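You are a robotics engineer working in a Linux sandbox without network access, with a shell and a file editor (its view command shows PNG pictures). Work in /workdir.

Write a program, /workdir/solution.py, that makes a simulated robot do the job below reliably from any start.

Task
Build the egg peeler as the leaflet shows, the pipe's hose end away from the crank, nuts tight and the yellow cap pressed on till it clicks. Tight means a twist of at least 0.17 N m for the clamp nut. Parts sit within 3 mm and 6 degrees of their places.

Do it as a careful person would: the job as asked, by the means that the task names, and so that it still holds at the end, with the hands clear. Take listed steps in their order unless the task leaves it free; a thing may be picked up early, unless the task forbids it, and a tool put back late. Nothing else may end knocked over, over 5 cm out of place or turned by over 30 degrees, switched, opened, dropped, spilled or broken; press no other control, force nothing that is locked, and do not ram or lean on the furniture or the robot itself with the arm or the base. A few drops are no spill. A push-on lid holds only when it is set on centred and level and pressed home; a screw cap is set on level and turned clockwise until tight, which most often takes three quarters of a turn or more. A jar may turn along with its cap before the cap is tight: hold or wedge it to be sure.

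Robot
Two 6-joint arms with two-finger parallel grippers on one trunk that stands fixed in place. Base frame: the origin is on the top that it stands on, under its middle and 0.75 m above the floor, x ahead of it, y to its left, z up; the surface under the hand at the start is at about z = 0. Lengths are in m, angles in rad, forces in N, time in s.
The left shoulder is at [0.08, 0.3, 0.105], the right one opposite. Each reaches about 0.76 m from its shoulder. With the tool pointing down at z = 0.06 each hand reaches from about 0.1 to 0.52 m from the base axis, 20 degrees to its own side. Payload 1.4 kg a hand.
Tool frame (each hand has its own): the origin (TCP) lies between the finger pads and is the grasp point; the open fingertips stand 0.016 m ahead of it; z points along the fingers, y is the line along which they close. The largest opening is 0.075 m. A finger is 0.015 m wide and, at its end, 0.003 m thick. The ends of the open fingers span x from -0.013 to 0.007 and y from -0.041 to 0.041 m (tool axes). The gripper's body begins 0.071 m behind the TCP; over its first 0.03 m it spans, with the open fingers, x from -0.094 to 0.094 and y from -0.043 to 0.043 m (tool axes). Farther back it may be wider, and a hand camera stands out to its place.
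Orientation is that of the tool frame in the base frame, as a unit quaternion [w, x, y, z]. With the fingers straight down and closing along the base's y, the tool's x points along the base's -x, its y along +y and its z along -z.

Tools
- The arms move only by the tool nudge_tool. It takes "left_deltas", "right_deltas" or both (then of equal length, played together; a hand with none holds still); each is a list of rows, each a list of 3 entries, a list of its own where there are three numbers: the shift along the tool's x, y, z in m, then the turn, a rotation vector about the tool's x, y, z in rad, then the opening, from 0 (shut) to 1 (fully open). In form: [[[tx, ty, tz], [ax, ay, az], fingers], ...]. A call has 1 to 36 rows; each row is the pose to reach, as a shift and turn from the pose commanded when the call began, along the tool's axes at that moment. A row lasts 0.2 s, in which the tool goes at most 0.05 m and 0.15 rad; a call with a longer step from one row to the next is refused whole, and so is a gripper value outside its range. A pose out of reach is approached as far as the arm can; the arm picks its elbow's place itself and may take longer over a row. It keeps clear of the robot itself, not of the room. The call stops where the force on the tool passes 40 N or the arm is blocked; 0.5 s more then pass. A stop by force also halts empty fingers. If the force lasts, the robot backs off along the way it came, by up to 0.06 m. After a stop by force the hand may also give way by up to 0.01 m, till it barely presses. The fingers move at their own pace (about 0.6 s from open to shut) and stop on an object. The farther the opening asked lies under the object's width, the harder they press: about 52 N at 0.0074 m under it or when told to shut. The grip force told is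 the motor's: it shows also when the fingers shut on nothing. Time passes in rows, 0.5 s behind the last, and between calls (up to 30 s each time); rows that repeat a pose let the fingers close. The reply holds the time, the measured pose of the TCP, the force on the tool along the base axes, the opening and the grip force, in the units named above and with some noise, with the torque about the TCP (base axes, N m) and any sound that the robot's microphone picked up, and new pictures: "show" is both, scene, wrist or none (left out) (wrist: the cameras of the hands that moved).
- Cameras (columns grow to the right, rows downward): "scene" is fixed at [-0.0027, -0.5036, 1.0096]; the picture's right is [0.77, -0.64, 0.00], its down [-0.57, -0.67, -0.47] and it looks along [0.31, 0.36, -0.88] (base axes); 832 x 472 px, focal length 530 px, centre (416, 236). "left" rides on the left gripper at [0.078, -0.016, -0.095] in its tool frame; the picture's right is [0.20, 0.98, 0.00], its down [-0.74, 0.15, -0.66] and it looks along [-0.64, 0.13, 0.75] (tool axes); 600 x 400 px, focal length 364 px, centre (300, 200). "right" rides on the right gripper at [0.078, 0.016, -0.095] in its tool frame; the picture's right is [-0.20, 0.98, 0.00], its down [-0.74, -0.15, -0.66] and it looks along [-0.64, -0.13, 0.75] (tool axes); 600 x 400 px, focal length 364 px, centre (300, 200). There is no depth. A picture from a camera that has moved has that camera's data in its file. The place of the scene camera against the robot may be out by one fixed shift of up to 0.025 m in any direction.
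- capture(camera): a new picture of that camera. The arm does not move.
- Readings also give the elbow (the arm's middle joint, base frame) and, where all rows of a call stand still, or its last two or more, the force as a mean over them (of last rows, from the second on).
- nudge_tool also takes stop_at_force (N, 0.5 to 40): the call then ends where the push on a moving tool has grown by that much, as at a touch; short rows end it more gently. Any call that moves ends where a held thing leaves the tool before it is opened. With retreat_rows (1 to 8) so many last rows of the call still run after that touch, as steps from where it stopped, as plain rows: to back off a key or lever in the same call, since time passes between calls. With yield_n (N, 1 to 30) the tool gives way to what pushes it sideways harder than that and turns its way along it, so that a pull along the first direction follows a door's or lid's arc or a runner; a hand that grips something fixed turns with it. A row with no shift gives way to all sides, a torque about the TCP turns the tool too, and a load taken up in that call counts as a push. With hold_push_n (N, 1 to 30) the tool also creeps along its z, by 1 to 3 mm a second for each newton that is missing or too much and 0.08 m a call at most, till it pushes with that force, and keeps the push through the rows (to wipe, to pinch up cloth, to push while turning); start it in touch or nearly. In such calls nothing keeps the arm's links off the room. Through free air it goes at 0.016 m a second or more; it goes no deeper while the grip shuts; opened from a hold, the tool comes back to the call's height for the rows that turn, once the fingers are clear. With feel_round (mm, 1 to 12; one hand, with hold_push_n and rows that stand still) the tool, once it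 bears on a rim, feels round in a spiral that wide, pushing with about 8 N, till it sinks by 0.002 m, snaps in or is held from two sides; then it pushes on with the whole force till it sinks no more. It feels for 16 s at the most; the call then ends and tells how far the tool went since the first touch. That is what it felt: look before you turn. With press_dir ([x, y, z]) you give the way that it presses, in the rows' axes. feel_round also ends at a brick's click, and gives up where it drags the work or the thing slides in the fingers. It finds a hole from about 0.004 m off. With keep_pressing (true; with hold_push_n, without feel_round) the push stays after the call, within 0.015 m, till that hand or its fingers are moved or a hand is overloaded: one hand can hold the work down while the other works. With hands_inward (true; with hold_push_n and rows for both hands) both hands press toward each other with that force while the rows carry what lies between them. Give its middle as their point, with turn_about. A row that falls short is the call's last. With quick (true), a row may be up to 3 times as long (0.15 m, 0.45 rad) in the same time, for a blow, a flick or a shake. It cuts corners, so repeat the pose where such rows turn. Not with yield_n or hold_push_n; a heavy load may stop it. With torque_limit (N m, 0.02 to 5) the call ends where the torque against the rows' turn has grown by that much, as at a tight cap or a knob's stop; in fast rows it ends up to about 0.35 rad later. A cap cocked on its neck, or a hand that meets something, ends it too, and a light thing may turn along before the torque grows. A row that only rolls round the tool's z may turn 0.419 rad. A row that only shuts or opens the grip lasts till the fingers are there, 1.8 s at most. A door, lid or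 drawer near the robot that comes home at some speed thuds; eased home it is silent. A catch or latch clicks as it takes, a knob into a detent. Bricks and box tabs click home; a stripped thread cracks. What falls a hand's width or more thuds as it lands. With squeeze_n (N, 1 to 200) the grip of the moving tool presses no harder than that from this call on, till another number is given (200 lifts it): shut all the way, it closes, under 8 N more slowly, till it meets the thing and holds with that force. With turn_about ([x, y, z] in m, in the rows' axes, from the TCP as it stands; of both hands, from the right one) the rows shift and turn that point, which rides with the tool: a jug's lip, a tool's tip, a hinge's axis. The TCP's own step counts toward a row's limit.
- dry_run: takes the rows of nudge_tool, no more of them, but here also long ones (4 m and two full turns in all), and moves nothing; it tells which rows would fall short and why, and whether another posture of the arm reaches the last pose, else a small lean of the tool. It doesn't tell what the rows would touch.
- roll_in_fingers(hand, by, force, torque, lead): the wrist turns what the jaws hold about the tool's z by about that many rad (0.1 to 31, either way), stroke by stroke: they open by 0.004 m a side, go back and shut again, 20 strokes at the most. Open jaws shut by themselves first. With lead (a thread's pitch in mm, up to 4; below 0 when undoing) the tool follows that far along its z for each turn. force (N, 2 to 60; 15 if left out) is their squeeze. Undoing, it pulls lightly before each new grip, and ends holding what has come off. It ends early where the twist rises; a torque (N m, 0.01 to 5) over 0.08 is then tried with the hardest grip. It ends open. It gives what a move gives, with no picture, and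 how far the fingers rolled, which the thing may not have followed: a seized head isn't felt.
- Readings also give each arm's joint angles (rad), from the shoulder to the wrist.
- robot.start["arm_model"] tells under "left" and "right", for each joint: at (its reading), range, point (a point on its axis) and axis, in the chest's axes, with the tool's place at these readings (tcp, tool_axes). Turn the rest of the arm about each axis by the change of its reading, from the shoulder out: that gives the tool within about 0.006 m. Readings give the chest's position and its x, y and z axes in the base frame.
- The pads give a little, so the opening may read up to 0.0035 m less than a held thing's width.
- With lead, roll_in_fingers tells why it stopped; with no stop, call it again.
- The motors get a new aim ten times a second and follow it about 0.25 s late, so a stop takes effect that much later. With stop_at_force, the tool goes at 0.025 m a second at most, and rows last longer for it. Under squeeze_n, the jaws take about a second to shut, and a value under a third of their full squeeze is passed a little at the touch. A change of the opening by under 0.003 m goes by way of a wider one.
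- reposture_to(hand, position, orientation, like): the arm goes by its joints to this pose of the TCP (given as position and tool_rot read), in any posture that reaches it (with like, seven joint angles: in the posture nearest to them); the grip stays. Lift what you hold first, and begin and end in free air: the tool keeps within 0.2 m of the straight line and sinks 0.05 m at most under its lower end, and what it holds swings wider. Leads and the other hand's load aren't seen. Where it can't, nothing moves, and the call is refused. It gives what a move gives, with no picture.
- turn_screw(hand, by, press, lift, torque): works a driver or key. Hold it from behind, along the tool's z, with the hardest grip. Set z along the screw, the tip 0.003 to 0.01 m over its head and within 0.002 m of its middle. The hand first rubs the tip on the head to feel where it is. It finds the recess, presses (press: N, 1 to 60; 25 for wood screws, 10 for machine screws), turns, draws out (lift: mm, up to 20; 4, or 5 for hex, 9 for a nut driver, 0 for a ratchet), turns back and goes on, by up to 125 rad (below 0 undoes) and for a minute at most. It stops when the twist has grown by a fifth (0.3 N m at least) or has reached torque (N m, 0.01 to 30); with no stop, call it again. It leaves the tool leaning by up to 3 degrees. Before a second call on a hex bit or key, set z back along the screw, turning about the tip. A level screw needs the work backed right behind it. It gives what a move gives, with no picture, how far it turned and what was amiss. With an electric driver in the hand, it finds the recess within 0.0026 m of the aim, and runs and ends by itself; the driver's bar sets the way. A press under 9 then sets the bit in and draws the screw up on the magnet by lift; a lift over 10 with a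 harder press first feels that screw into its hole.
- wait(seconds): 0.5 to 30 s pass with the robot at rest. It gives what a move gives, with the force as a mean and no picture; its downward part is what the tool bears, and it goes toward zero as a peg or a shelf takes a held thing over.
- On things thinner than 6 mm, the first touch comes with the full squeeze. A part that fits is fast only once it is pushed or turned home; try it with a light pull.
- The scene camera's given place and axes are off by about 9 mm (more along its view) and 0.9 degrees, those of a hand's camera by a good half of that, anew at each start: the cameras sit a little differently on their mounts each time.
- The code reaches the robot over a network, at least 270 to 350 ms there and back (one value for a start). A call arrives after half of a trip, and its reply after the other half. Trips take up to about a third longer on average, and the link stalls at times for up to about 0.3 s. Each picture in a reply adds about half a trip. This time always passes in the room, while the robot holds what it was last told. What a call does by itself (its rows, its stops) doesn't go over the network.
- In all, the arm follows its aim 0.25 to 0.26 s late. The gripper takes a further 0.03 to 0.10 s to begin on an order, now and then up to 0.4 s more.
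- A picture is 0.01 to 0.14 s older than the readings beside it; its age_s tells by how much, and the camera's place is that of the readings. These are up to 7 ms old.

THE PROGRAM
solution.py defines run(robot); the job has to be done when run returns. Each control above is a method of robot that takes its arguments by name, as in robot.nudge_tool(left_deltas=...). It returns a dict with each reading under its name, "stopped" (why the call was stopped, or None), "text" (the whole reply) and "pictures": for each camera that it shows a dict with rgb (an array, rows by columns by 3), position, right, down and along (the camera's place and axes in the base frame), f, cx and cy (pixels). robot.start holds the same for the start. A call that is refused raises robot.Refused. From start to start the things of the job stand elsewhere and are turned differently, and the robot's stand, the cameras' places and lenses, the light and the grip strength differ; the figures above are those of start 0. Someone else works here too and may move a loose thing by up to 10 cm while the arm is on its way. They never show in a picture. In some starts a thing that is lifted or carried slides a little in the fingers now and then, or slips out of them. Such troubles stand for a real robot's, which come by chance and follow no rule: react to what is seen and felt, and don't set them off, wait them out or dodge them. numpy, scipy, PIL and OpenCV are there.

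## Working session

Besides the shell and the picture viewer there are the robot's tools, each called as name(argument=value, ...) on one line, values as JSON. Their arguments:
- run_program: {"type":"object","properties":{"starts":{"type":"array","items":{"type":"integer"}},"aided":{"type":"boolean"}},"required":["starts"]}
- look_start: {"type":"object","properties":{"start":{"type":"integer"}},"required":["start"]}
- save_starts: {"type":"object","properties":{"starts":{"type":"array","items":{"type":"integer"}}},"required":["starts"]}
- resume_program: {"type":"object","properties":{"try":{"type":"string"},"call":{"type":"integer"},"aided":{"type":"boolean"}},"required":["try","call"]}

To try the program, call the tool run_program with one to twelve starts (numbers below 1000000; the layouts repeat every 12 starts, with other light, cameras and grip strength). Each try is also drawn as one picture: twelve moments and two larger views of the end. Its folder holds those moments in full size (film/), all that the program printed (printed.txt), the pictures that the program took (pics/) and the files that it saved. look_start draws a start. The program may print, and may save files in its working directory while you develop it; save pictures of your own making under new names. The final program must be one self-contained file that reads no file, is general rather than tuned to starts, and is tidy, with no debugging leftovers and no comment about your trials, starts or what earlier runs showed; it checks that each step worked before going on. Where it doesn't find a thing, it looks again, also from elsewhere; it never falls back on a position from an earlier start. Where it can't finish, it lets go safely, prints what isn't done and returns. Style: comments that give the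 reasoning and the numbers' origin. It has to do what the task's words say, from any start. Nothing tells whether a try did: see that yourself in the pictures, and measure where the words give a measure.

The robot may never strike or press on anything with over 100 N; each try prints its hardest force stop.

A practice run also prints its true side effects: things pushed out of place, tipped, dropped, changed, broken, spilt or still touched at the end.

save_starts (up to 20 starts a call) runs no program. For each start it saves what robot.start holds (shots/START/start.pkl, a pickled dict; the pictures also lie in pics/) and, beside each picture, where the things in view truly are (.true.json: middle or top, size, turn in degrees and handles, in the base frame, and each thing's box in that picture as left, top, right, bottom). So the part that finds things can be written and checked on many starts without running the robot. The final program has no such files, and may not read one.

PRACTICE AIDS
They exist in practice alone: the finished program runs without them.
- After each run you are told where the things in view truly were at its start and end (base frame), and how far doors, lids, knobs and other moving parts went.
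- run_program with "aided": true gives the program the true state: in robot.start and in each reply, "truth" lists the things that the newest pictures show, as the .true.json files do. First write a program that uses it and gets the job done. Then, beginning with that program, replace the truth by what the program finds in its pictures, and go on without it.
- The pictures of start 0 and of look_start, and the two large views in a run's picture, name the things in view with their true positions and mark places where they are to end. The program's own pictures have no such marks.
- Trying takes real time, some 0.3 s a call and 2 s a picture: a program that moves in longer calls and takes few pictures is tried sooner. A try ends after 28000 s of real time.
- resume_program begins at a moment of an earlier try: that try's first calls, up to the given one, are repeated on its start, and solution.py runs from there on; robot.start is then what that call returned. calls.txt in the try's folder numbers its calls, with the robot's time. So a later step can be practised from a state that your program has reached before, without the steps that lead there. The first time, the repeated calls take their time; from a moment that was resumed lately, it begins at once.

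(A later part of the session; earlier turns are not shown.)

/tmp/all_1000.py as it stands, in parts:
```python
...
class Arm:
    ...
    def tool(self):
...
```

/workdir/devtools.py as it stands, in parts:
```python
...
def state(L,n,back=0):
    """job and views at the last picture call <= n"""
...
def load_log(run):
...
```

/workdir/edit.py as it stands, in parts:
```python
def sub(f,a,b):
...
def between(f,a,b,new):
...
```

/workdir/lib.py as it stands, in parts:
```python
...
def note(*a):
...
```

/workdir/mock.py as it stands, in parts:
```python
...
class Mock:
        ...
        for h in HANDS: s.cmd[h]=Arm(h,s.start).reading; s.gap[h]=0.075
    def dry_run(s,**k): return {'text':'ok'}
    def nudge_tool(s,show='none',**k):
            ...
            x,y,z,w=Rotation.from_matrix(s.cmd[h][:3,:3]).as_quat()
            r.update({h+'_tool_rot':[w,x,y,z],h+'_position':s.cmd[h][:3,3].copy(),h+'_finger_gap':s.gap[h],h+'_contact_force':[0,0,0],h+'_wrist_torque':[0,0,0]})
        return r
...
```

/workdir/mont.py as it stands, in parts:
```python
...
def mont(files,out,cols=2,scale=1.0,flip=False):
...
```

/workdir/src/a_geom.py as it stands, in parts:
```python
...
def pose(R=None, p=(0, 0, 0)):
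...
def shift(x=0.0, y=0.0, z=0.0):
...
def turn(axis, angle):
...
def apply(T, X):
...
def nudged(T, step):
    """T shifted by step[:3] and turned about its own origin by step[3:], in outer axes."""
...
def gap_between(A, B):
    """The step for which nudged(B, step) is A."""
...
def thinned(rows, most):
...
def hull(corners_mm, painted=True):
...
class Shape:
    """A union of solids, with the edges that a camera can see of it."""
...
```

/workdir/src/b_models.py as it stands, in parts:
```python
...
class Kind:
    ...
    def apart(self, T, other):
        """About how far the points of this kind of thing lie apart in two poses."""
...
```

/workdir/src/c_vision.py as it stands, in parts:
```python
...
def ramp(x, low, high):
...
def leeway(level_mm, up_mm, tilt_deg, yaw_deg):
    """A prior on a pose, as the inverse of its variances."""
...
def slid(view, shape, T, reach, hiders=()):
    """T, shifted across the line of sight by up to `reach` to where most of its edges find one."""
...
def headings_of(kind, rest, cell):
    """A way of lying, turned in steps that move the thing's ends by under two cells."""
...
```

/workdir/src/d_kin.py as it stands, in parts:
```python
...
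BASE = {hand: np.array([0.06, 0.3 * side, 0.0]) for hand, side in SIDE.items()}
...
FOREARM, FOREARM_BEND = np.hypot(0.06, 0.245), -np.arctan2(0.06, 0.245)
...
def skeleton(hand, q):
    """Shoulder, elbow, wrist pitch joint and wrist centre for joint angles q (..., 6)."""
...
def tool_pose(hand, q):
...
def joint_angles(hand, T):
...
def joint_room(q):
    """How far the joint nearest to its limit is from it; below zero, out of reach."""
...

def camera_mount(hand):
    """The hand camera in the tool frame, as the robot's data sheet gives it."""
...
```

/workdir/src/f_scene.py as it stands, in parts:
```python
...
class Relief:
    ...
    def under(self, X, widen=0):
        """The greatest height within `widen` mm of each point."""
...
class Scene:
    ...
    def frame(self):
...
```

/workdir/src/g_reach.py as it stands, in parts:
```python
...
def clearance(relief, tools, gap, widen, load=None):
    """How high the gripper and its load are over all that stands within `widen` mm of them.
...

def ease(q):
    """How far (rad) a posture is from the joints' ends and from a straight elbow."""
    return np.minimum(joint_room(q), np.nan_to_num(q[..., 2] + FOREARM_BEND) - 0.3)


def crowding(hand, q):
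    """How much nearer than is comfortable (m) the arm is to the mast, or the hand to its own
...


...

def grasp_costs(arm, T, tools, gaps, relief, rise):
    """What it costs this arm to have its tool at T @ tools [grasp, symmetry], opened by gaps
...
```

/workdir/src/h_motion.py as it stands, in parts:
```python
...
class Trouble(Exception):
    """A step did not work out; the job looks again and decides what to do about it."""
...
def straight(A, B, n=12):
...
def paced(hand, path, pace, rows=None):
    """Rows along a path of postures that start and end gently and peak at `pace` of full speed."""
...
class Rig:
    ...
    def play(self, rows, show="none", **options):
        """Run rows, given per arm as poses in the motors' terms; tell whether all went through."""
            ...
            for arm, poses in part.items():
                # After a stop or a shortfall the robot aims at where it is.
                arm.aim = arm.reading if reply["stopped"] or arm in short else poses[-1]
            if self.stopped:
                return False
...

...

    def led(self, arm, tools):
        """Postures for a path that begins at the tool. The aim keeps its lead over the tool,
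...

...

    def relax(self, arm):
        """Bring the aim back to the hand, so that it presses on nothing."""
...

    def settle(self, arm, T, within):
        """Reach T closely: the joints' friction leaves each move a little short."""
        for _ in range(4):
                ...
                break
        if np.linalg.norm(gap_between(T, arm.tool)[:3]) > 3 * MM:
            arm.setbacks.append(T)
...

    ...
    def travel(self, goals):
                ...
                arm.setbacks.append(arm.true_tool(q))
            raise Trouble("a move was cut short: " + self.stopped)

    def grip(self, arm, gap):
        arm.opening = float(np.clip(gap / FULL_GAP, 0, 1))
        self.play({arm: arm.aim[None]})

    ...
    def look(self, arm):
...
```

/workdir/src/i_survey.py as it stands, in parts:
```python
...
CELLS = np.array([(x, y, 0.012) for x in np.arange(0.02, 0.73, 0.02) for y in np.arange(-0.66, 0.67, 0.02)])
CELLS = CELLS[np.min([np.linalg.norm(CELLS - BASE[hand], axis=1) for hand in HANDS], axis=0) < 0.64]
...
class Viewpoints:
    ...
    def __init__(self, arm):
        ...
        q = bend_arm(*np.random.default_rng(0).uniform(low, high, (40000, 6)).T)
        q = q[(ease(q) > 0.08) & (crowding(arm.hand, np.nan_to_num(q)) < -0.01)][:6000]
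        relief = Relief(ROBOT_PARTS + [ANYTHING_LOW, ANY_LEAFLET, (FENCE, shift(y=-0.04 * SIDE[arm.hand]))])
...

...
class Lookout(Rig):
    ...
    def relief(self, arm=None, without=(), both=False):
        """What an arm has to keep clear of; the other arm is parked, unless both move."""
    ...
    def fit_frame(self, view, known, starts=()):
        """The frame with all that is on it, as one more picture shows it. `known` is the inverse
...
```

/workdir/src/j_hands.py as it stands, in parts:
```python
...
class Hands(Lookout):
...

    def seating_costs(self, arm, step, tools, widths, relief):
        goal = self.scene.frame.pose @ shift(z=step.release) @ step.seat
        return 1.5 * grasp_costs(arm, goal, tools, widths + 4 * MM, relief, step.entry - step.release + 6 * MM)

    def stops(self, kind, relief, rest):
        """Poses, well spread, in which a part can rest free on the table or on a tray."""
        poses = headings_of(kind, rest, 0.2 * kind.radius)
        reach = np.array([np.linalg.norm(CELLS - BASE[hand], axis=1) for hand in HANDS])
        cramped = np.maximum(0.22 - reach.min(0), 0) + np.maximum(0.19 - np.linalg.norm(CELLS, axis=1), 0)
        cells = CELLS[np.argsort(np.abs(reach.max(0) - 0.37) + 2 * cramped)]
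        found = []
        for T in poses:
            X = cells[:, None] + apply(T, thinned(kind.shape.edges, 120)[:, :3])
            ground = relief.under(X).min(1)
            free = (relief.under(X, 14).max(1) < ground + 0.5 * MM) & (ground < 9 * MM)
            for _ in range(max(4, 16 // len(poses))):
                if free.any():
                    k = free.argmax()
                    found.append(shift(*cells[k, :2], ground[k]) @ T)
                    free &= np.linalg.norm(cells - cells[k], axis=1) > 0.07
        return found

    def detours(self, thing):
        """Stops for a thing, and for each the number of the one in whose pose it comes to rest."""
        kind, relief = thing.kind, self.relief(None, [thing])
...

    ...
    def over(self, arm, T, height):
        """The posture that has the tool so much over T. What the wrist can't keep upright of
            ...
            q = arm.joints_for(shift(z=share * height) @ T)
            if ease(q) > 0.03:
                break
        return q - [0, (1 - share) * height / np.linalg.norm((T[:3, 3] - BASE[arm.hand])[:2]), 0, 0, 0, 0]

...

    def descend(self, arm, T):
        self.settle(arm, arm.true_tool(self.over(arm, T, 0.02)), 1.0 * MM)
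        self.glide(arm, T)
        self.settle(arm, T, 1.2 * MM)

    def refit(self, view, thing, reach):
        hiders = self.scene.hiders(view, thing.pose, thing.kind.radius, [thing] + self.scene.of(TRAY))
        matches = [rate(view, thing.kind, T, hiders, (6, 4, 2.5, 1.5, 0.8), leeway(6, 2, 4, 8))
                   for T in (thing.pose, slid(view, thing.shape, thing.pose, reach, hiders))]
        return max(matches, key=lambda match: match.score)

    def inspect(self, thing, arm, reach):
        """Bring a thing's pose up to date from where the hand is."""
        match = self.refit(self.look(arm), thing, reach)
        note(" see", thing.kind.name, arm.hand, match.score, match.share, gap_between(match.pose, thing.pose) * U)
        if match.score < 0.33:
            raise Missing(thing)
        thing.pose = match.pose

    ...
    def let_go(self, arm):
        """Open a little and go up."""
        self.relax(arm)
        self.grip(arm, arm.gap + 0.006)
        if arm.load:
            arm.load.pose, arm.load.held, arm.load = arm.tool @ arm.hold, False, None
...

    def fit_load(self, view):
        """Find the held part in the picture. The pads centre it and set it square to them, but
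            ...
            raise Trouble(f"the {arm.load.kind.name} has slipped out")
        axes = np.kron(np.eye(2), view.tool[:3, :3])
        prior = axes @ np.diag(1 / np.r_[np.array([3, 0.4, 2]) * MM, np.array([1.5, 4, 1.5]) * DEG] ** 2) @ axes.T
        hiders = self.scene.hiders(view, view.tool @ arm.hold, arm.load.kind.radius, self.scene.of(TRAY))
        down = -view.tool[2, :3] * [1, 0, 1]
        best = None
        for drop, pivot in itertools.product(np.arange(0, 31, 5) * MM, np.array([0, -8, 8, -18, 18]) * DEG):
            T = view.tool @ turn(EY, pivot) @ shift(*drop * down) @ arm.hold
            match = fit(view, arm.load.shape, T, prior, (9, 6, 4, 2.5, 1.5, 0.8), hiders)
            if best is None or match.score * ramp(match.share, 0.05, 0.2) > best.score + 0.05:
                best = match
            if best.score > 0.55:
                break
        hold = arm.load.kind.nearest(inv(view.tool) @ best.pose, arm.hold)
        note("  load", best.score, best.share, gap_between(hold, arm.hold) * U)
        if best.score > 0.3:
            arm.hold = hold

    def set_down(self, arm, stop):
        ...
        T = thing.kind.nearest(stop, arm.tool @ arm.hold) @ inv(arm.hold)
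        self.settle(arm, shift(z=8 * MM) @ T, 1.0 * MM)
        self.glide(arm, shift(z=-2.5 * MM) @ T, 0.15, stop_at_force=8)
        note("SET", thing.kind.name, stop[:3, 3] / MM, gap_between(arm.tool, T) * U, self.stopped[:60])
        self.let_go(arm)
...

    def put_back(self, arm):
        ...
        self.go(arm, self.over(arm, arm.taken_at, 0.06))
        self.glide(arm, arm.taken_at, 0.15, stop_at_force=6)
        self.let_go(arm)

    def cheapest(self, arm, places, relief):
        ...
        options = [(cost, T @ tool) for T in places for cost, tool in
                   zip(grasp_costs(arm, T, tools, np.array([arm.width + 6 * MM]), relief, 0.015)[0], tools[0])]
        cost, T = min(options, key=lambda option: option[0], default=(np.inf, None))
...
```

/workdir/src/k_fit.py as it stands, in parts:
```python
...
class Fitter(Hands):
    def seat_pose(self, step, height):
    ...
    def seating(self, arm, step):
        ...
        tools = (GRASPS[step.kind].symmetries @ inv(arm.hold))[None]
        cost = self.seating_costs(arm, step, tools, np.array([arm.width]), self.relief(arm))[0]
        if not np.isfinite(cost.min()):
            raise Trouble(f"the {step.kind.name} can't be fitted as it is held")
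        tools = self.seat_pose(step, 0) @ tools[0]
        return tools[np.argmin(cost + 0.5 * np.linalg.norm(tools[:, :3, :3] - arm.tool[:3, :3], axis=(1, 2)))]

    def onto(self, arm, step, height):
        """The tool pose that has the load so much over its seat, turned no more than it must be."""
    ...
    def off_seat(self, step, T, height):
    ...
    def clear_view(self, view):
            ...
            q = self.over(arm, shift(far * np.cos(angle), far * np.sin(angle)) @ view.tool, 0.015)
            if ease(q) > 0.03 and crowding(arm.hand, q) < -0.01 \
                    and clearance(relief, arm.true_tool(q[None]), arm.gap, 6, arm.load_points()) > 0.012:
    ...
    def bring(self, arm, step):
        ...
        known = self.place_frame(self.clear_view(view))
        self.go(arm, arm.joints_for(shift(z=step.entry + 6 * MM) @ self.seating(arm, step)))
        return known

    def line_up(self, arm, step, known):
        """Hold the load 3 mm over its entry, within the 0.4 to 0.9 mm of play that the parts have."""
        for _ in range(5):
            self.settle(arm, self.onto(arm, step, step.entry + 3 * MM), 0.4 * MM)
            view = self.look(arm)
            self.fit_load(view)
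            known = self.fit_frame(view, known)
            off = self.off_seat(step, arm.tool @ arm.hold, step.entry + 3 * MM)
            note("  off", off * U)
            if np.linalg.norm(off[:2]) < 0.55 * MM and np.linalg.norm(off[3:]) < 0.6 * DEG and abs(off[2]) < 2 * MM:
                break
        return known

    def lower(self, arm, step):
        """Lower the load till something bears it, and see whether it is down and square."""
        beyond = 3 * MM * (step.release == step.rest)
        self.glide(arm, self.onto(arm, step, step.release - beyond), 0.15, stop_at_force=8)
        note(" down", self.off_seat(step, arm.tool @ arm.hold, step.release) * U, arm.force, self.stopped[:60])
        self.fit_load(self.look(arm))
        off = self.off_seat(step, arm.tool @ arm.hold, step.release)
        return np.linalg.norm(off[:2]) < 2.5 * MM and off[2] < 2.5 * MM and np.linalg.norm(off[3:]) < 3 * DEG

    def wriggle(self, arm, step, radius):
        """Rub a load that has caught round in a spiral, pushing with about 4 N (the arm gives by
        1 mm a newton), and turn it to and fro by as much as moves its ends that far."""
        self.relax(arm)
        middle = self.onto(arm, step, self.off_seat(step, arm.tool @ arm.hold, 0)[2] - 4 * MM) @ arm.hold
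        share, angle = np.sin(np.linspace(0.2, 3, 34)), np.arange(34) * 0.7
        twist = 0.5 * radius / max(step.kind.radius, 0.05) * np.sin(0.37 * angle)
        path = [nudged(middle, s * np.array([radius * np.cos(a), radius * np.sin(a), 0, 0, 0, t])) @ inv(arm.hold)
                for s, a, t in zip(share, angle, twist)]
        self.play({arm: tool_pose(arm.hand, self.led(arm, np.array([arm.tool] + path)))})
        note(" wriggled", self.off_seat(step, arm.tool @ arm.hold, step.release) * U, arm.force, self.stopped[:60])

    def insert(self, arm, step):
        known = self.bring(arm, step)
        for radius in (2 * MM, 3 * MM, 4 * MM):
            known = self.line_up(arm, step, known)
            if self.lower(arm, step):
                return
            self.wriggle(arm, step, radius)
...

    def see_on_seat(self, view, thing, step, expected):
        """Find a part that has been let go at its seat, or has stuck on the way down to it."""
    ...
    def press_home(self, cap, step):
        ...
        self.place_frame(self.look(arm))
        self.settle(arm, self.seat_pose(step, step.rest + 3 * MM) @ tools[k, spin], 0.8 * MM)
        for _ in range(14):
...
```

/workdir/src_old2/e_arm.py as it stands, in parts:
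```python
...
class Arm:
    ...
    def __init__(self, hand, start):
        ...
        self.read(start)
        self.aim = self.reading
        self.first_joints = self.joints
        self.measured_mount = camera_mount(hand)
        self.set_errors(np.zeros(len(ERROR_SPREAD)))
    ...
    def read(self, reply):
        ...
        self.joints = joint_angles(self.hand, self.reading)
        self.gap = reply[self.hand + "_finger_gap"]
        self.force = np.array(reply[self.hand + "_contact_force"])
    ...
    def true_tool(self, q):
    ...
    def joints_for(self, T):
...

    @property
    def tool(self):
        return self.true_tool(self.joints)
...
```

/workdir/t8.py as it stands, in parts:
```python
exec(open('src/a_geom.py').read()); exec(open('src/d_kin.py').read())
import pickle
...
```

```bash
cd /workdir; for s in 1 6 8; do echo == $s; grep -E 'PICK| down|wriggled|seated|TROUBLE' runs/024_start$s/notes.txt | sed -E 's/stopped in row.*/S/; s/PICK ([a-z]+) ([a-z]+) (left|right).*\] \[(.*)\] (False|\[.*)/\nP \2 \3 z=\4/; s/^[0-9]+ [0-9]+ +//; s/down \[([^ ]+ [^ ]+ [^ ]+) [^]]*\] \[[^]]*\]/d(\1)/; s/wriggled \[([^ ]+ [^ ]+ [^ ]+) .*/w(\1)/; s/seated [a-z]+ [a-z]+ [0-9.]+ [0-9.]+ \[([^ ]+ [^ ]+ [^ ]+) .*/ok(\1)/; s/TROUBLE (.{0,22}).*/!\1/' | tr '\n' ' ' | sed 's/ P /\nP /g' | cut -c1-260; echo; done
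```

```text
== 1

P pan left z=-1.1 -3.8 -9.2 
P pan left z=-0.1 -0.7 -10.0 d(0.4 1.0 66.9) S w(0.4 -1.1 60.4) d(0.9 -1.3 1.1)  ok(0.0 -0.4 -0.2) !the bearing block is n 
P block left z=-0.0 -1.7 -9.8 d(0.0 -0.2 1.2)  ok(-0.3 -0.1 0.6) 
P block right z=-3.3 2.8 -9.0 d(0.5 -0.3 0.3)  ok(0.0 0.3 0.2) 
P roller left z=-0.1 -0.0 -10.0 d(0.2 -0.1 0.3)  ok(0.2 0.1 2.8) 
P roller left z=-0.2 -6.5 -7.6 !the idle roller can't  
P roller left z=-0.3 -6.6 -7.5 d(0.2 -0.5 1.4)  ok(-0.7 0.1 0.8) 
P clamp right z=1.7 0.9 -9.8 d(-0.7 -0.1 2.5)  w(0.0 -0.3 2.4) d(-0.4 0.5 1.8)  ok(0.2 -0.3 0.2) 
P clamp right z=0.2 3.5 -9.4 !a move was cut short:  
P clamp right z=-4.2 3.4 -8.4 !the hand does not get  
P clamp right z=0.5 7.7 -6.4 !a move was cut short:  
P clamp right z=-3.9 6.1 -6.9 d(0.1 0.7 2.5)  w(0.2 0.8 0.4) d(1.0 0.2 0.2)  ok(0.7 0.1 0.5) 
P nut left z=0.1 -0.1 -10.0 d(-1.2 -0.3 -1.6)  ok(-0.6 0.3 -0.7) 
P nut left z=-4.9 -0.1 -8.7 d(0.8 -1.2 7.3)  w(1.0 -2.4 7.5) d(1.2 -2.7 6.6)  d(0.8 -0.7 7.3)  w(0.9 -2.8 7.6) d(0.9 -2.9 6.9)  d(-0.9 -0.7 7.1)  w(0.0 -2.2 8.1) d(0.2 -2.6 7.4)  !the clamp nut does not !the hand does not get  
P nut right z=0.0 -0.2 -10.0 d(-0.4 0.6 -1.2)  ok(-0.2 -0.3 -0.4) 
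P nut right z=-4.8 -1.2 -8.7 d(-0.1 0.1 1.5)  ok(0.0 0.4 1.3) 
P nut left z=-5.6 -3.0 -7.7 !the hand does not get  
P nut right z=-4.7 -4.4 -7.7 !the hand does not get  !a move was cut short:  
P nut left z=-4.2 -2.4 -8.8 

== 6

P pan left z=0.2 -0.1 -10.0 
P pan right z=1.7 0.6 -9.8 d(0.8 0.2 0.7)  ok(0.4 -0.7 -0.7) 
P block left z=-5.1 0.0 -8.6 !the hand does not get  
P block left z=-5.1 -0.0 -8.6 !the hand does not get  
P block right z=1.8 -0.2 -9.8 d(0.2 0.2 1.0)  ok(-0.2 0.7 -0.3) 
P block right z=0.5 1.6 -9.9 !the bearing block can' 
P block right z=0.8 1.5 -9.8 !the bearing block can' 
P block right z=0.5 1.6 -9.9 !the bearing block can' 
P block right z=0.9 1.6 -9.8 !the hand does not get  
P block left z=-0.7 -3.4 -9.4 d(0.9 -0.2 -0.2)  ok(-0.2 -0.7 -0.3) 
P roller left z=-0.5 1.8 -9.8 d(-0.1 -0.8 0.3)  ok(0.6 -0.2 -1.1) 
P roller left z=-0.2 1.6 -9.9 d(0.0 -1.3 2.8)  w(-0.0 1.1 -4.5) d(0.0 1.1 -4.3)  ok(-0.4 1.7 -1.3) 
P clamp right z=0.1 -1.5 -9.9 d(-0.4 0.6 2.0)  ok(0.8 -0.3 -0.7) 
P clamp right z=2.8 -2.3 -9.3 d(1.4 -0.2 1.1)  w(2.2 0.7 0.7) d(1.8 1.1 0.6)  d(1.5 0.4 1.8)  ok(0.0 0.3 1.6) 
P nut right z=-0.3 1.4 -9.9 !the hand does not get  
P nut right z=-3.2 -0.8 -9.4 !the clamp nut is not w 
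P nut right z=-2.7 1.6 -9.5 d(0.1 0.3 2.2)  ok(0.2 -0.4 1.6) 
P nut right z=1.3 2.3 -9.6 d(0.3 -0.6 -0.9)  ok(0.1 -0.1 -0.8) 
P nut right z=1.1 1.2 -9.9 

== 8

P pan left z=0.8 0.8 -9.9 d(0.1 1.1 65.9) S w(1.1 1.7 63.1) d(-1.0 2.5 64.0) S !the hand does not get  
P pan left z=0.6 -0.3 -10.0 d(-0.6 -0.8 64.4) S w(0.8 -0.8 57.5) d(0.8 0.1 -0.4)  ok(0.1 0.2 -1.2) 
P block left z=1.7 -0.6 -9.8 d(0.2 0.3 0.4)  ok(-0.2 0.7 0.5) !no hand can take the b 
P block left z=-2.6 -3.5 -9.0 
P block left z=0.0 -1.9 -9.8 d(0.0 0.5 0.3)  ok(-0.8 0.6 0.8) 
P roller left z=0.7 -1.8 -9.8 d(0.4 -1.5 0.7)  ok(-0.0 -0.7 -0.7) 
P roller left z=0.1 -1.9 -9.8 d(-0.9 -0.2 1.8)  ok(-0.2 -0.2 1.5) 
P clamp left z=-0.1 0.2 -10.0 !the hand does not get  
P clamp left z=-0.7 -1.8 -9.8 d(2.6 1.0 15.6) S w(1.7 -0.2 16.2) d(1.2 0.2 17.1) S d(-1.9 0.7 13.4) S w(0.9 -0.0 13.7) d(0.8 0.2 14.1) S d(2.7 0.4 15.1) S w(0.5 -0.6 11.1) d(0.8 0.7 11.5) S !the bearing clamp does 
P clamp left z=-0.7 -1.8 -9.8 d(0.1 0.7 3.5)  w(1.2 -0.3 3.6) d(1.2 0.3 2.5)  d(1.6 -0.7 2.5)  w(1.5 -0.7 2.7) d(1.7 -0.0 2.7)  d(0.5 0.4 3.3)  w(1.1 -1.4 2.8) d(1.1 -0.1 2.0)  ok(-0.0 -0.3 1.2) 
P clamp right z=-4.4 -2.4 -8.7 d(0.9 0.9 0.2)  ok(0.6 1.2 -0.3) 
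P nut right z=1.7 -3.0 -9.4 d(1.1 -0.4 0.7)  ok(1.2 -0.9 0.6) 
P nut left z=-0.4 1.6 -9.9 d(2.0 0.7 0.1)  ok(1.2 1.0 0.3) 
P nut left z=-0.4 1.6 -9.9 
```

```bash
cd /workdir; sed -n 95,248p src/a_geom.py
```

```text
    return rows[np.linspace(0, len(rows) - 1, min(len(rows), most)).astype(int)]


def across(axis):
    """Two unit vectors square to the axis and to each other."""
    u = unit(np.cross(axis, EX if abs(axis[0]) < 0.8 else EY))
    return u, np.cross(axis, u)


# ---------------------------------------------------------------- solid models

class Solid:
    """A convex body: its bounding planes, its corners and points along its edges.
    `painted` tells whether it has the main colour of the thing that it belongs to."""

    def __init__(self, corners, painted):
        self.painted = painted
        self.corners = np.asarray(corners, float)
        planes = ConvexHull(self.corners).equations
        self.planes = planes[np.unique(np.round(planes, 5), axis=0, return_index=True)[1]]
        self.barrel = None
        self.edges = []

    def with_straight_edges(self):
        touches = np.abs(self.corners @ self.planes[:, :3].T + self.planes[:, 3]) < 1e-6
        for i, j in itertools.combinations(range(len(self.corners)), 2):
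            if (touches[i] & touches[j]).sum() >= 2:
                self.edges.append(line_points(self.corners[i], self.corners[j]))
        return self


EDGE_STEP = 1.5 * MM


def line_points(a, b):
    n = max(1, int(np.linalg.norm(b - a) / EDGE_STEP))
    s = (np.arange(n)[:, None] + 0.5) / n
    return np.c_[a + s * (b - a), np.tile(unit(b - a), (n, 1))]


def circle_points(centre, axis, radius, n=None):
    u, v = across(axis)
    n = n or max(16, int(2 * np.pi * radius / EDGE_STEP))
    a = 2 * np.pi * np.arange(n)[:, None] / n
    return np.c_[centre + radius * (np.cos(a) * u + np.sin(a) * v), np.cos(a) * v - np.sin(a) * u]


def hull(corners_mm, painted=True):
    return Solid(np.array(corners_mm, float) * MM, painted).with_straight_edges()


def box(xs, ys, zs, painted=True):
    return hull(list(itertools.product(xs, ys, zs)), painted)


def slab(xs, outline_yz):
    return hull([(x, y, z) for x in xs for y, z in outline_yz])


def rod(axis, through, radius, span, painted=True):
    """A cylinder along a coordinate axis; all lengths in mm."""
    ends = [(np.array(through, float) + axis * s) * MM for s in span]
    solid = Solid(np.vstack([circle_points(e, axis, radius * MM, 16)[:, :3] for e in ends]), painted)
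    solid.edges = [circle_points(e, axis, radius * MM) for e in ends]
    solid.barrel = np.r_[ends[0], ends[1], radius * MM]
    return solid


def post(x, y, radius, zs, painted=True):
    return rod(EZ, (x, y, 0), radius, zs, painted)


def bore(x, y, z, radius):
    """The rim of an upright hole: seen as an edge, but it hides nothing."""
    return circle_points(np.array([x, y, z]) * MM, EZ, radius * MM)


class Shape:
    """A union of solids, with the edges that a camera can see of it."""

    def __init__(self, solids, rims=()):
        self.solids = solids
        self.planes = np.vstack([s.planes for s in solids])
        self.first = np.cumsum([0] + [len(s.planes) for s in solids[:-1]])
        self.corners = np.vstack([s.corners for s in solids])
        self.radius = np.linalg.norm(self.corners - self.corners.mean(0), axis=1).max()
        self.barrels = [s.barrel for s in solids if s.barrel is not None]
        edges = np.vstack([e for s in solids for e in s.edges])
        self.edges = np.vstack([edges[self._creased(edges)], *rims])
        self.body = self._body_points()

    def _body_points(self):
        """Two dozen points spread through the parts that have the main colour."""
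        chance = np.random.default_rng(0)
        painted = [s for s in self.solids if s.painted]
        sizes = np.array([ConvexHull(s.corners).area for s in painted])
        picks = [painted[k].corners for k in chance.choice(len(painted), 24, p=sizes / sizes.sum())]
        return np.array([0.25 * c.mean(0) + 0.75 * chance.dirichlet(np.full(len(c), 1 / len(c))) @ c
                         for c in picks])

    def _creased(self, edges):
        """Where solids join flush there is no edge: the body fills half a turn around it."""
        X, t = edges[:, :3], edges[:, 3:]
        u = unit(np.cross(t, [0.31, 0.57, 0.76]))
        v = np.cross(t, u)
        filled = np.mean([self.depth(X + 0.6 * MM * (np.cos(a) * u + np.sin(a) * v)) > 0
                          for a in np.arange(24) * np.pi / 12], axis=0)
        return (filled < 0.44) | ((filled > 0.6) & (filled < 0.9))

    def depth(self, X):
        """How far points lie inside the shape; below zero, about how far outside."""
        out = X @ self.planes[:, :3].T + self.planes[:, 3]
        return -np.maximum.reduceat(out, self.first, axis=1).min(axis=1)

    def outline(self, eye):
        """Edge points and their directions, with the sides of the cylinders as seen from eye."""
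        lines = [self.edges]
        for barrel in self.barrels:
            a, b, radius = barrel[:3], barrel[3:6], barrel[6]
            axis = unit(b - a)
            to_eye = (eye - a) - axis * ((eye - a) @ axis)
            far = np.linalg.norm(to_eye)
            if far > 1.05 * radius:
                near = to_eye / far
                side = np.cross(axis, near) * np.sqrt(1 - (radius / far) ** 2)
                for sign in (-1, 1):
                    rim = radius * (near * radius / far + sign * side)
                    lines.append(line_points(a + rim, b + rim))
        return np.vstack(lines)

    def hides(self, X, eye, grow=-0.25 * MM):
        """Whether the shape, grown by so much, lies between the points and the eye."""
        normals = self.planes[:, :3].astype(np.float32)
        start = X.astype(np.float32) @ normals.T + (self.planes[:, 3] - grow).astype(np.float32)
        rate = (eye - X).astype(np.float32) @ normals.T
        rate[np.abs(rate) < 1e-9] = 1e-9
        t = -start / rate
        enter = np.maximum.reduceat(np.where(rate < 0, t, 0), self.first, axis=1)
        leave = np.minimum.reduceat(np.where(rate > 0, t, 1), self.first, axis=1)
        return (np.maximum(enter, 0) < np.minimum(leave, 1)).any(axis=1)


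class Group:
    """Shapes at fixed poses, which can be fitted to a picture as one."""

    def __init__(self, members):
        self.members = [(shape, T, inv(T)) for shape, T in members]

    def outline(self, eye):
        parts = [(shape.outline(apply(back, eye)), T) for shape, T, back in self.members]
        return np.vstack([np.c_[apply(T, e[:, :3]), e[:, 3:] @ T[:3, :3].T] for e, T in parts])

    def hides(self, X, eye):
        return np.any([shape.hides(apply(back, X), apply(back, eye)) for shape, _, back in self.members], axis=0)
```

```bash
cd /workdir; cat > t42.py <<'E'
from devtools import *
import mont
from scipy.optimize import minimize
L=load_log('024_start2'); S=[]
for n in (41,43,52,60,62,74,76,83,85,97,99,115,118,127,129,151,153):
    J,V=state(L,n); v=V[0]; arm=v.arm; th=J.scene.of(PAN)[0]; T=v.tool@arm.hold if arm.load else th.pose
    m=fit(v,PAN.shape,slid(v,PAN.shape,T,0.012),leeway(5,3,3,3),(6,4,2.5,1.5,0.8)); v.gx=v.gx.copy()
    if m.score>0.38: S.append((n,v,m.pose,m.score))
print([(n,round(s,2)) for n,v,T,s in S])
def shape(p):
    l,w,r,zt,lean,t,zf,c=p; zc=zt-r
    def wall(xs,ys,ax):
        return hull([(x-k*np.sign(x)*(ax==0),y-k*np.sign(y)*(ax==1),z) for x in xs for y in ys for z,k in ((-14,lean),(zc,0))])
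    return Shape([box((-l+lean+t,l-lean-t),(-w+lean+t,w-lean-t),(-14,zf))]
      +[wall((-l+c,l-c),((w-0.1-t)*s,(w-0.1)*s),1) for s in BOTH]+[wall(((l-0.1-t)*s,(l-0.1)*s),(-w+c,w-c),0) for s in BOTH]
      +[rod(EX,(0,(w-r)*s,zc),r,(-l+c,l-c)) for s in BOTH]+[rod(EY,((l-r)*s,0,zc),r,(-w+c,w-c)) for s in BOTH])
def ev(sh,full=False):
    M=[fit(v,sh,T,leeway(2,2,2,2),(2.5,1.5,0.8)) for n,v,T,s in S]
    return M if full else np.mean([m.score for m in M])
p=np.array([72.3,27.1,1.3,14,0.5,2.3,-11,3.]); best=ev(shape(p)); print(ev(PAN.shape),best)
for step in (0.8,0.4,0.2):
    for k in range(7):
        for sg in (1,-1):
            while True:
                q=p.copy(); q[k]+=sg*step*(0.5 if k==2 else 1)
                if q[2]<0.3 or q[5]<0.8: break
                e=ev(shape(q))
                if e>best+0.001: best,p=e,q
                else: break
    print(step,p,best,flush=True)
sh=shape(p); M=ev(sh,True); print([(n,round(m.score,2)) for (n,*_),m in zip(S,M)])
mont.mont([draw(v,[(sh,m.pose)],1.3,0.8) for (n,v,*_),m in zip(S,M) if n in (43,60)],'v/a.png',2)
E
python t42.py
```

```text
[(41, np.float64(0.78)), (43, np.float64(0.55)), (52, np.float64(0.4)), (60, np.float64(0.42)), (62, np.float64(0.41)), (74, np.float64(0.47)), (76, np.float64(0.48)), (83, np.float64(0.81)), (85, np.float64(0.71)), (97, np.float64(0.77)), (99, np.float64(0.68)), (115, np.float64(0.78)), (118, np.float64(0.67)), (127, np.float64(0.73)), (129, np.float64(0.6)), (151, np.float64(0.82)), (153, np.float64(0.71))]
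0.6395791888584251 0.6002161432360372
0.8 [ 72.3  27.1   1.3  14.    0.5   2.3 -11.    3. ] 0.6002161432360372
0.4 [ 72.3  27.5   1.3  14.4   0.5   2.3 -11.    3. ] 0.6060490176567246
0.2 [ 72.5  27.5   1.2  14.    0.5   2.3 -11.    3. ] 0.6170596718601109
[(41, np.float64(0.77)), (43, np.float64(0.52)), (52, np.float64(0.42)), (60, np.float64(0.44)), (62, np.float64(0.43)), (74, np.float64(0.48)), (76, np.float64(0.46)), (83, np.float64(0.82)), (85, np.float64(0.65)), (97, np.float64(0.78)), (99, np.float64(0.65)), (115, np.float64(0.68)), (118, np.float64(0.66)), (127, np.float64(0.68)), (129, np.float64(0.55)), (151, np.float64(0.8)), (153, np.float64(0.69))]
```

View /workdir/v/a.png

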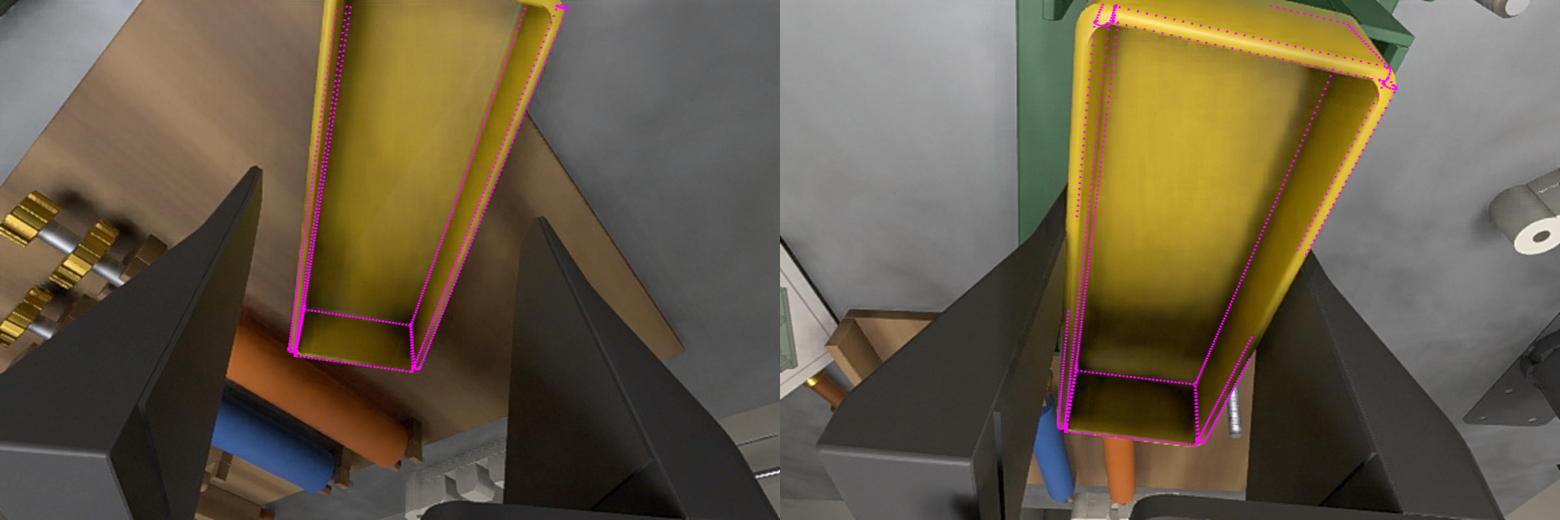

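```bash
cd /workdir; cp -r src src_old3; cat > /tmp/e1.py <<'E'
from edit import *
# ---- joint limits
between('d_kin.py','def camera_mount','def camera_mount','''def ease(q):
    """How far (rad) a posture is from the joints' ends and from a straight elbow."""
    return np.minimum(joint_room(q), np.nan_to_num(q[..., 2] + FOREARM_BEND) - 0.3)


''')
between('g_reach.py','def ease(q)','def crowding','''def arm_clearance(relief, hand, q):
    """The same for the wrist's joints and the lower half of the forearm, taken as 5 cm thick all round."""
    _, elbow, pitch, wrist = np.moveaxis(skeleton(hand, q), -2, 0)
    return relief.clearance(np.stack([wrist, pitch, 0.6 * pitch + 0.4 * elbow], -2), 50) - 0.05


''')
sub('e_arm.py','''    @property
    def tool(self):''','''    def ease(self, q):
        """The joints' ends hold both for what the motors count and for where the joints truly
        stand; the latter may use 0.02 of the 0.035 rad that the stated ranges keep in hand."""
        return np.minimum(ease(q), ease(joint_angles(self.hand, self.true_tool(q))) + 0.02)

    @property
    def tool(self):''')
sub('e_arm.py','''        self.aim = self.reading
''','''        self.aim = self.reading
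        self.unsure = False  # whether a stop has left the robot's own aim some millimetres off that
''')
sub('e_arm.py','''        self.gap = reply''','''        self.motors = reply[self.hand + "_joint angles"]
        self.gap = reply''')
between('g_reach.py','def grasp_costs',None,'''def grasp_costs(arm, T, tools, gaps, relief, rise, lenient=False):
    """What it costs this arm to have its tool at T @ tools [grasp, symmetry], opened by gaps
    [grasp]; infinite where the hand has no room, or can't also be `rise` higher. Plans keep
    margins, which a part that is in the fingers already may use up."""
    least_room, least_clearance = (0.005, -2.5 * MM) if lenient else (0.05, 1.2 * MM)
    cost = np.full(tools.shape[:2], np.inf)
    up = T[2, :3] @ tools[..., :3, :3]
    index = np.argwhere((up[..., 2] < 0.1 * lenient - 0.55) & (np.abs(up[..., 1]) < 0.55))
    tools = T @ tools[tuple(index.T)]
    room = np.full(len(tools), np.inf)
    for raised in (shift(z=rise), np.eye(4)):
        q = arm.joints_for(raised @ tools)
        room = np.minimum(np.minimum(room, ease(q)), ease(joint_angles(arm.hand, raised @ tools)) + 0.02)
        index, tools, room, q = (a[room > least_room] for a in (index, tools, room, q))
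    gap = gaps[index[:, 0]]
    free = clearance(relief, tools, gap, 0)
    index, tools, room, q, gap, free = (a[free > least_clearance] for a in (index, tools, room, q, gap, free))
    tight = sum(clearance(relief, tools, gap, widen) < above * MM for widen, above in ((2, 2), (5, 3.5)))
    cost[tuple(index.T)] = (0.7 * tight + 2 * (free < 0) + 10 * np.maximum(0.2 - room, 0) + 2 * (1 + tools[:, 2, 2])
                            + 6 * tools[:, 2, 1] ** 2 + 150 * np.maximum(crowding(arm.hand, q) + 0.005, 0)
                            + 100 * np.clip(-arm_clearance(relief, arm.hand, q), 0, 0.03) + arm.reluctance(tools))
    return cost
''')
sub('i_survey.py','q = q[(ease(q) > 0.08)','q = q[(ease(q) > 0.1)')
# ---- motion
sub('h_motion.py','''                # After a stop or a shortfall the robot aims at where it is.
                arm.aim = arm.reading if reply["stopped"] or arm in short else poses[-1]
''','''                arm.aim = poses[-1]
                if reply["stopped"] or arm in short:  # then the robot aims at about where it is
                    arm.aim, arm.unsure = arm.reading, True
''')
between('h_motion.py','    def led(self','    def relax','''    def renew_aim(self, arm):
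        """Make the robot's aim the one that is counted with here. Only for free air, and for
        postures from which the robot has no cause to change to another."""
        x, y, z, w = Rotation.from_matrix(arm.aim[:3, :3]).as_quat().tolist()
        try:
            arm.read(self.robot.reposture_to(hand=arm.hand, position=arm.aim[:3, 3].tolist(),
                                             orientation=[w, x, y, z], like=arm.motors))
        except self.robot.Refused:
            return
        arm.unsure = False

    def led(self, arm, tools, keep):
        """Postures for a path that begins at the tool, and ends with a share of the lead that the
        aim has over it. Of that lead, the part that bears the load lasts; friction's is chance."""
        path = arm.joints_for(tools)
        if joint_room(path[1:]).min() < -0.02:
            arm.setbacks.append(tools[-1])
            raise Trouble("a pose is out of reach")
        return path + np.linspace(1, keep, len(path))[:, None] * (joint_angles(arm.hand, arm.aim) - path[0])

    def glide(self, arm, T, pace=0.3, keep=0.5, **options):
        return self.play({arm: paced(arm.hand, self.led(arm, straight(arm.tool, T), keep), pace)}, **options)

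''')
sub('h_motion.py','''            raise Trouble("a move was cut short: " + self.stopped)
''','''            raise Trouble("a move was cut short: " + self.stopped)
        for arm, (q, _) in goals.items():
            if arm.unsure and arm.ease(q) > 0.03:
                self.renew_aim(arm)
''')
sub('h_motion.py','''        """Reach T closely: the joints' friction leaves each move a little short."""''','''        """Reach T closely: the joints' friction leaves each move about a millimetre off."""''')
sub('h_motion.py','''np.linalg.norm(gap_between(T, arm.tool)[:3]) > 3 * MM:''','''np.linalg.norm(gap_between(T, arm.tool)[:3]) > 3.5 * MM:
            note("   settle", gap_between(T, arm.tool) * U, arm.joints * 10, arm.force, arm.torque * 10, self.stopped[:90])''')
# ---- hands
sub('j_hands.py','''    def seating_costs(self, arm, step, tools, widths, relief):
        goal = self.scene.frame.pose @ shift(z=step.release) @ step.seat
        return 1.5 * grasp_costs(arm, goal, tools, widths + 4 * MM, relief, step.entry - step.release + 6 * MM)''','''    def seating_costs(self, arm, step, tools, widths, relief, lenient=False):
        goal, rise = self.scene.frame.pose @ shift(z=step.release) @ step.seat, step.entry - step.release + 5 * MM
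        return 1.5 * grasp_costs(arm, goal, tools, widths + 4 * MM, relief, rise, lenient)''')
between('j_hands.py','    def stops(self','    def detours','''    def stops(self, kind, relief, rest):
        """Poses, well spread, in which a part can rest free on the table or on a tray: most of them
        within easy reach of both arms, and some of each alone."""
        poses = headings_of(kind, rest, 0.2 * kind.radius)
        reach = np.array([np.linalg.norm(CELLS - BASE[hand], axis=1) for hand in HANDS])
        cramped = np.maximum(0.22 - reach.min(0), 0) + np.maximum(0.19 - np.linalg.norm(CELLS, axis=1), 0)
        wishes = [np.abs(reach.max(0) - 0.37)] * max(3, 14 // len(poses)) + list(np.abs(reach - 0.3) + 0.1 * reach[::-1])
        found = []
        for T in poses:
            X = CELLS[:, None] + apply(T, thinned(kind.shape.edges, 120)[:, :3])
            ground = relief.under(X).min(1)
            free = (relief.under(X, 14).max(1) < ground + 0.5 * MM) & (ground < 9 * MM)
            for wish in wishes:
                if free.any():
                    k = np.where(free, wish + 2 * cramped, np.inf).argmin()
                    found.append(shift(*CELLS[k, :2], ground[k]) @ T)
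                    free &= np.linalg.norm(CELLS - CELLS[k], axis=1) > 0.07
        return found

''')
sub('j_hands.py','''            if ease(q) > 0.03:
                break''','''            if arm.ease(q) > 0.03:
                break''')
between('j_hands.py','    def descend(self','    def refit','''    def descend(self, arm, T):
        self.settle(arm, arm.true_tool(self.over(arm, T, 0.02)), 1.8 * MM)
        self.glide(arm, T)
        self.settle(arm, T, 1.4 * MM)

    def sink(self, arm, T, stride):
        """Go straight down toward T by strides, till the hand is there or something holds it up;
        tell which. The arm gives by about 1 mm a newton, so a stride also bounds the push."""
        for _ in range(20):
            height = arm.tool[2, 3] - T[2, 3]
            last = height < stride + MM
            self.glide(arm, T if last else shift(z=height - stride) @ T, 0.12, keep=0)
            left = arm.tool[2, 3] - T[2, 3]
            if last or self.stopped or height - left < stride / 3:
                break
        return left < 3.5 * MM

''')
between('j_hands.py','        axes = np.kron','        hold = arm.load.kind.nearest','''        axes = np.kron(np.eye(2), view.tool[:3, :3])
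        pivot = 4 if arm.load.kind.radius > 0.03 else 1.5  # a small part has no lever to be turned by
        prior = axes @ np.diag(1 / np.r_[np.array([3, 0.4, 2]) * MM, np.array([1.5, pivot, 1.5]) * DEG] ** 2) @ axes.T
        hiders = self.scene.hiders(view, view.tool @ arm.hold, arm.load.kind.radius, self.scene.of(TRAY))
        down = -view.tool[2, :3] * [1, 0, 1]
        best, best_worth = None, -1
        for drop, angle in itertools.product(np.arange(0, 31, 5) * MM, np.array([0, -9, 9, -19, 19, -30, 30]) * DEG):
            T = view.tool @ turn(EY, angle) @ shift(*drop * down) @ arm.hold
            match = fit(view, arm.load.shape, T, prior, (9, 6, 4, 2.5, 1.5, 0.8), hiders)
            worth = match.score * ramp(match.share, 0.05, 0.2) - 0.07 * bool(drop) - 0.12 * bool(angle)
            if worth > best_worth:
                best, best_worth = match, worth
            if best_worth > 0.5:
                break
''')
sub('j_hands.py','''        self.settle(arm, shift(z=8 * MM) @ T, 1.0 * MM)
        self.glide(arm, shift(z=-2.5 * MM) @ T, 0.15, stop_at_force=8)
''','''        self.settle(arm, shift(z=8 * MM) @ T, 2.5 * MM)
        self.sink(arm, shift(z=-2.5 * MM) @ T, 6 * MM)
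''')
sub('j_hands.py','''        self.glide(arm, arm.taken_at, 0.15, stop_at_force=6)''','''        self.sink(arm, arm.taken_at, 7 * MM)''')
sub('j_hands.py','relief, 0.015)[0], tools[0])]','relief, 0.015, True)[0], tools[0])]')
# ---- fitting
sub('k_fit.py','''np.array([arm.width]), self.relief(arm))[0]
        if not np.isfinite(cost.min()):
            raise Trouble(f"the {step.kind.name} can't be fitted as it is held")
        tools = self.seat_pose(step, 0) @ tools[0]
''','''np.array([arm.width]), self.relief(arm), True)[0]
        tools = self.seat_pose(step, 0) @ tools[0]
        if not np.isfinite(cost.min()):
            arm.setbacks += [T for T in tools[::1 + len(tools) // 12] if T[2, 2] < -0.3]
            raise Trouble(f"the {step.kind.name} can't be fitted as it is held")
''')
sub('k_fit.py','if ease(q) > 0.03 and crowding','if arm.ease(q) > 0.03 and crowding')
between('k_fit.py','    def line_up','    def see_on_seat','''    def line_up(self, arm, step, known):
        """Hold the load 3 mm over its entry, within the millimetre of play that the parts have."""
        for _ in range(3):
            view = self.look(arm)
            self.fit_load(view)
            before, known = self.scene.frame.pose, self.fit_frame(view, known)
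            self.settle(arm, self.onto(arm, step, step.entry + 3 * MM), 1.2 * MM)
            note("  off", self.off_seat(step, arm.tool @ arm.hold, step.entry + 3 * MM) * U)
            if FRAME.apart(self.scene.frame.pose, before) < 1.2 * MM:
                break

    def lower(self, arm, step):
        """Lower the load, most gently where it enters, and tell whether it went all the way. Where
        its seat is to bear it, the hand aims 2 mm deeper."""
        end = step.release - 2 * MM * (step.release == step.rest)
        stages = [(step.entry - 14 * MM, 6 * MM), (end, 12 * MM)] if step.entry - end > 20 * MM else [(end, 6 * MM)]
        for height, stride in stages:
            if self.off_seat(step, arm.tool @ arm.hold, height)[2] > 0 \\
                    and not self.sink(arm, self.onto(arm, step, height), stride):
                break
        note(" down", self.off_seat(step, arm.tool @ arm.hold, step.release) * U, arm.force, self.stopped[:60])
        self.fit_load(self.look(arm))
        off = self.off_seat(step, arm.tool @ arm.hold, step.release)
        return np.linalg.norm(off[:2]) < 3 * MM and off[2] < 4 * MM and np.linalg.norm(off[3:]) < 4 * DEG

    def wriggle(self, arm, step, radius):
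        """Rub a load that has caught round in a spiral, pushing with about 3 N, and turn it to and
        fro by as much as moves its ends that far. It trails the aim by some 2 mm."""
        middle = self.onto(arm, step, self.off_seat(step, arm.tool @ arm.hold, 0)[2] - 3.5 * MM) @ arm.hold
        share, angle = np.sin(np.linspace(0.2, 3.1, 34)), np.arange(34) * 0.75
        twist = 0.5 * radius / max(step.kind.radius, 0.05) * np.sin(0.37 * angle)
        path = [nudged(middle, s * np.array([radius * np.cos(a), radius * np.sin(a), 0, 0, 0, t])) @ inv(arm.hold)
                for s, a, t in zip(share, angle, twist)]
        self.glide(arm, path[0], keep=0)
        self.play({arm: tool_pose(arm.hand, arm.joints_for(np.array(path)))})
        note(" wriggled", self.off_seat(step, arm.tool @ arm.hold, step.release) * U, arm.force, self.stopped[:60])

    def insert(self, arm, step):
        for radius in (3.5 * MM, 4.5 * MM, 5.5 * MM):
            self.line_up(arm, step, self.bring(arm, step))
            for _ in range(2):
                if self.lower(arm, step):
                    return
                if np.linalg.norm(self.off_seat(step, arm.tool @ arm.hold, 0)[3:]) > 6 * DEG:
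                    break
                self.wriggle(arm, step, radius)
            else:
                if self.lower(arm, step):
                    return
            self.relax(arm)
            self.rise(arm, step.entry + 0.012 - self.off_seat(step, arm.tool @ arm.hold, 0)[2])
        arm.setbacks.append(self.onto(arm, step, 0))
        raise Trouble(f"the {step.kind.name} does not go onto its seat")

''')
sub('k_fit.py','step.entry + 6 * MM) @ self.seating','step.entry + 5 * MM) @ self.seating')
between('k_fit.py','        self.settle(arm, self.seat_pose(step, step.rest + 3 * MM) @ tools[k, spin], 0.8','        self.relax(arm)\n        self.rise(arm, 0.04)\n        if "snap"','''        self.settle(arm, self.seat_pose(step, step.rest + 3 * MM) @ tools[k, spin], 1.2 * MM)
        for depth in np.arange(4, 41, 3) * MM:
            if "snap" in self.heard or "click" in self.heard \\
                    or not self.glide(arm, self.seat_pose(step, step.rest - depth) @ tools[k, spin], keep=0):
                break
            note("  press", arm.force, gap_between(arm.tool, self.seat_pose(step, 0) @ tools[k, spin]) * U, self.heard)
''')
E
python /tmp/e1.py; sed -i "s/h+'_wrist_torque':\[0,0,0\]})/h+'_wrist_torque':[0,0,0],h+'_joint angles':[0]*7})/" mock.py
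python - <<'E'
from edit import *
sub('/workdir/mock.py',"    def dry_run(s,**k)","    def reposture_to(s,hand,position,orientation,like):\n        s.cmd[hand]=pose(Rotation.from_quat(np.roll(orientation,-1)).as_matrix(),position); return s.nudge_tool()\n    def dry_run(s,**k)")
E
(timeout 570 python mock.py q 0 1 2 3 4 5 > o1.txt 2>&1 &  timeout 570 python mock.py q 6 7 8 9 10 11 > o2.txt 2>&1; wait); cat o1.txt o2.txt | cut -c1-400
```

```text
== 0 lack ['spindle cap']
panL1 bloL0 bloL8 rolL0 rolL6 claR1 claR3 nutR2 tr135.0 nutR3 tl135.0 nutL3 tr82.5 nutL6 tl105.0 guaR1 guaR4> guaL0 spaR0 wheR7> wheL1 capL2 pipL0 | t 1122 calls 520 cpu 39
== 1 lack []
panL5 bloL0 bloR3 rolL0 rolL8 claR0 claR5 nutL2 tl90.0 nutR2 tr75.0 nutL2 tl135.0 nutL3 tr135.0 guaR0 guaR1 spaR0 wheR1 capR3 pipL0 | t 995 calls 481 cpu 27
== 2 lack []
panL0 bloL0 rolL0 rolL5 claL0 claR1 nutL2 tl120.0 nutR2 tl135.0 nutR2 tl90.0 nutL3 tl135.0 guaR1 !the side guard can't be fitted as it is held guaR1 !the side guard can't be fitted as it is held guaR1 !the side guard can't be fitted as it is held guaR1 !the side guard can't be fitted as it is held guaR1 !the side guard can't be fitted as it is held guaR1 !the side guard can't be fitted as it is he
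== 3 lack ['spindle cap']
panR5 bloR0 bloR1 rolL4> rolR0 rolL5 claR1 nutR2 tr135.0 nutR2 tr135.0 nutR3 tr60.0 nutR6 tr67.5 guaR0 guaR3 spaR2 wheR6> wheL2 capL4 pipL6> pipR2 | t 1121 calls 531 cpu 39
== 4 lack ['clamp nut', 'spindle cap']
panL6> panR2 bloL1 bloL4> bloR0 rolL0 rolL5 claL1 claR3 nutR2 tr135.0 nutL2 tr135.0 nutL2 tl82.5 nutR3 tr67.5 guaR0 guaR3 spaR1 wheR5> wheL1 capL2 pipL1 | t 1107 calls 531 cpu 30
== 5 lack ['spindle cap']
panR5> panL1 bloL0 bloR0 rolL0 rolL8 claR0 claR2 nutR2 tr135.0 nutR2 tr75.0 nutL2 tl90.0 nutR2 tl135.0 guaR0 guaR1 spaR2 wheR1 capR2 pipL2 | t 1042 calls 500 cpu 27
== 6 lack ['clamp nut', 'spindle cap']
panL4> panR0 bloR1 bloL1 rolL1 rolL4 claR1 nutR1 tr135.0 nutR2 tr135.0 nutR2 tl135.0 nutR3 tr135.0 guaR0 spaR2 wheR1 capR3 pipL1 | t 1070 calls 496 cpu 26
== 7 lack ['spindle cap']
panL0 bloL0 bloL5 rolL0 rolL5 claL0 claL1 nutL2 tl135.0 nutL2 tl120.0 nutL3 tl67.5 nutR3 tl105.0 guaL4 guaR4> guaL0 spaL0 wheR4 capL2 pipL0 | t 1009 calls 489 cpu 27
== 8 lack ['spindle cap']
panL0 bloL0 bloL5> bloL0 rolL0 rolL4 claL1 claR2 nutL2 tl135.0 nutL2 tl105.0 nutR2 tl135.0 nutR3 tl90.0 guaL2 guaR2 spaL0 wheR5> wheL1 capL2 pipL2 | t 1051 calls 511 cpu 27
== 9 lack ['clamp nut', 'spindle cap']
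panL0 bloL2 bloL4 rolL0 rolL4 claR1 claL3 nutR2 tl135.0 nutL2 tl135.0 nutL2 tl135.0 nutR2 tl90.0 guaR1 spaR0 wheR5 capR2 pipL2 | t 995 calls 477 cpu 22
== 10 lack []
panL1 bloR0 bloL0 rolL0 rolL8 claL0 claR0 nutR2 tl135.0 nutR2 tr90.0 nutR2 tl135.0 nutR3 tl90.0 guaR0 guaR1 spaL3 wheR1 capR3 pipL5 | t 1033 calls 482 cpu 22
== 11 lack ['spindle cap']
panL1 bloL4 rolL0 rolL5 claL0 claL2 nutL2 tl127.5 nutL2 tl105.0 nutR2 tl105.0 nutR8> nutL2 tl75.0 guaR3 guaL4 spaL0 wheR2 capL2 pipL0 | t 1063 calls 498 cpu 27
```

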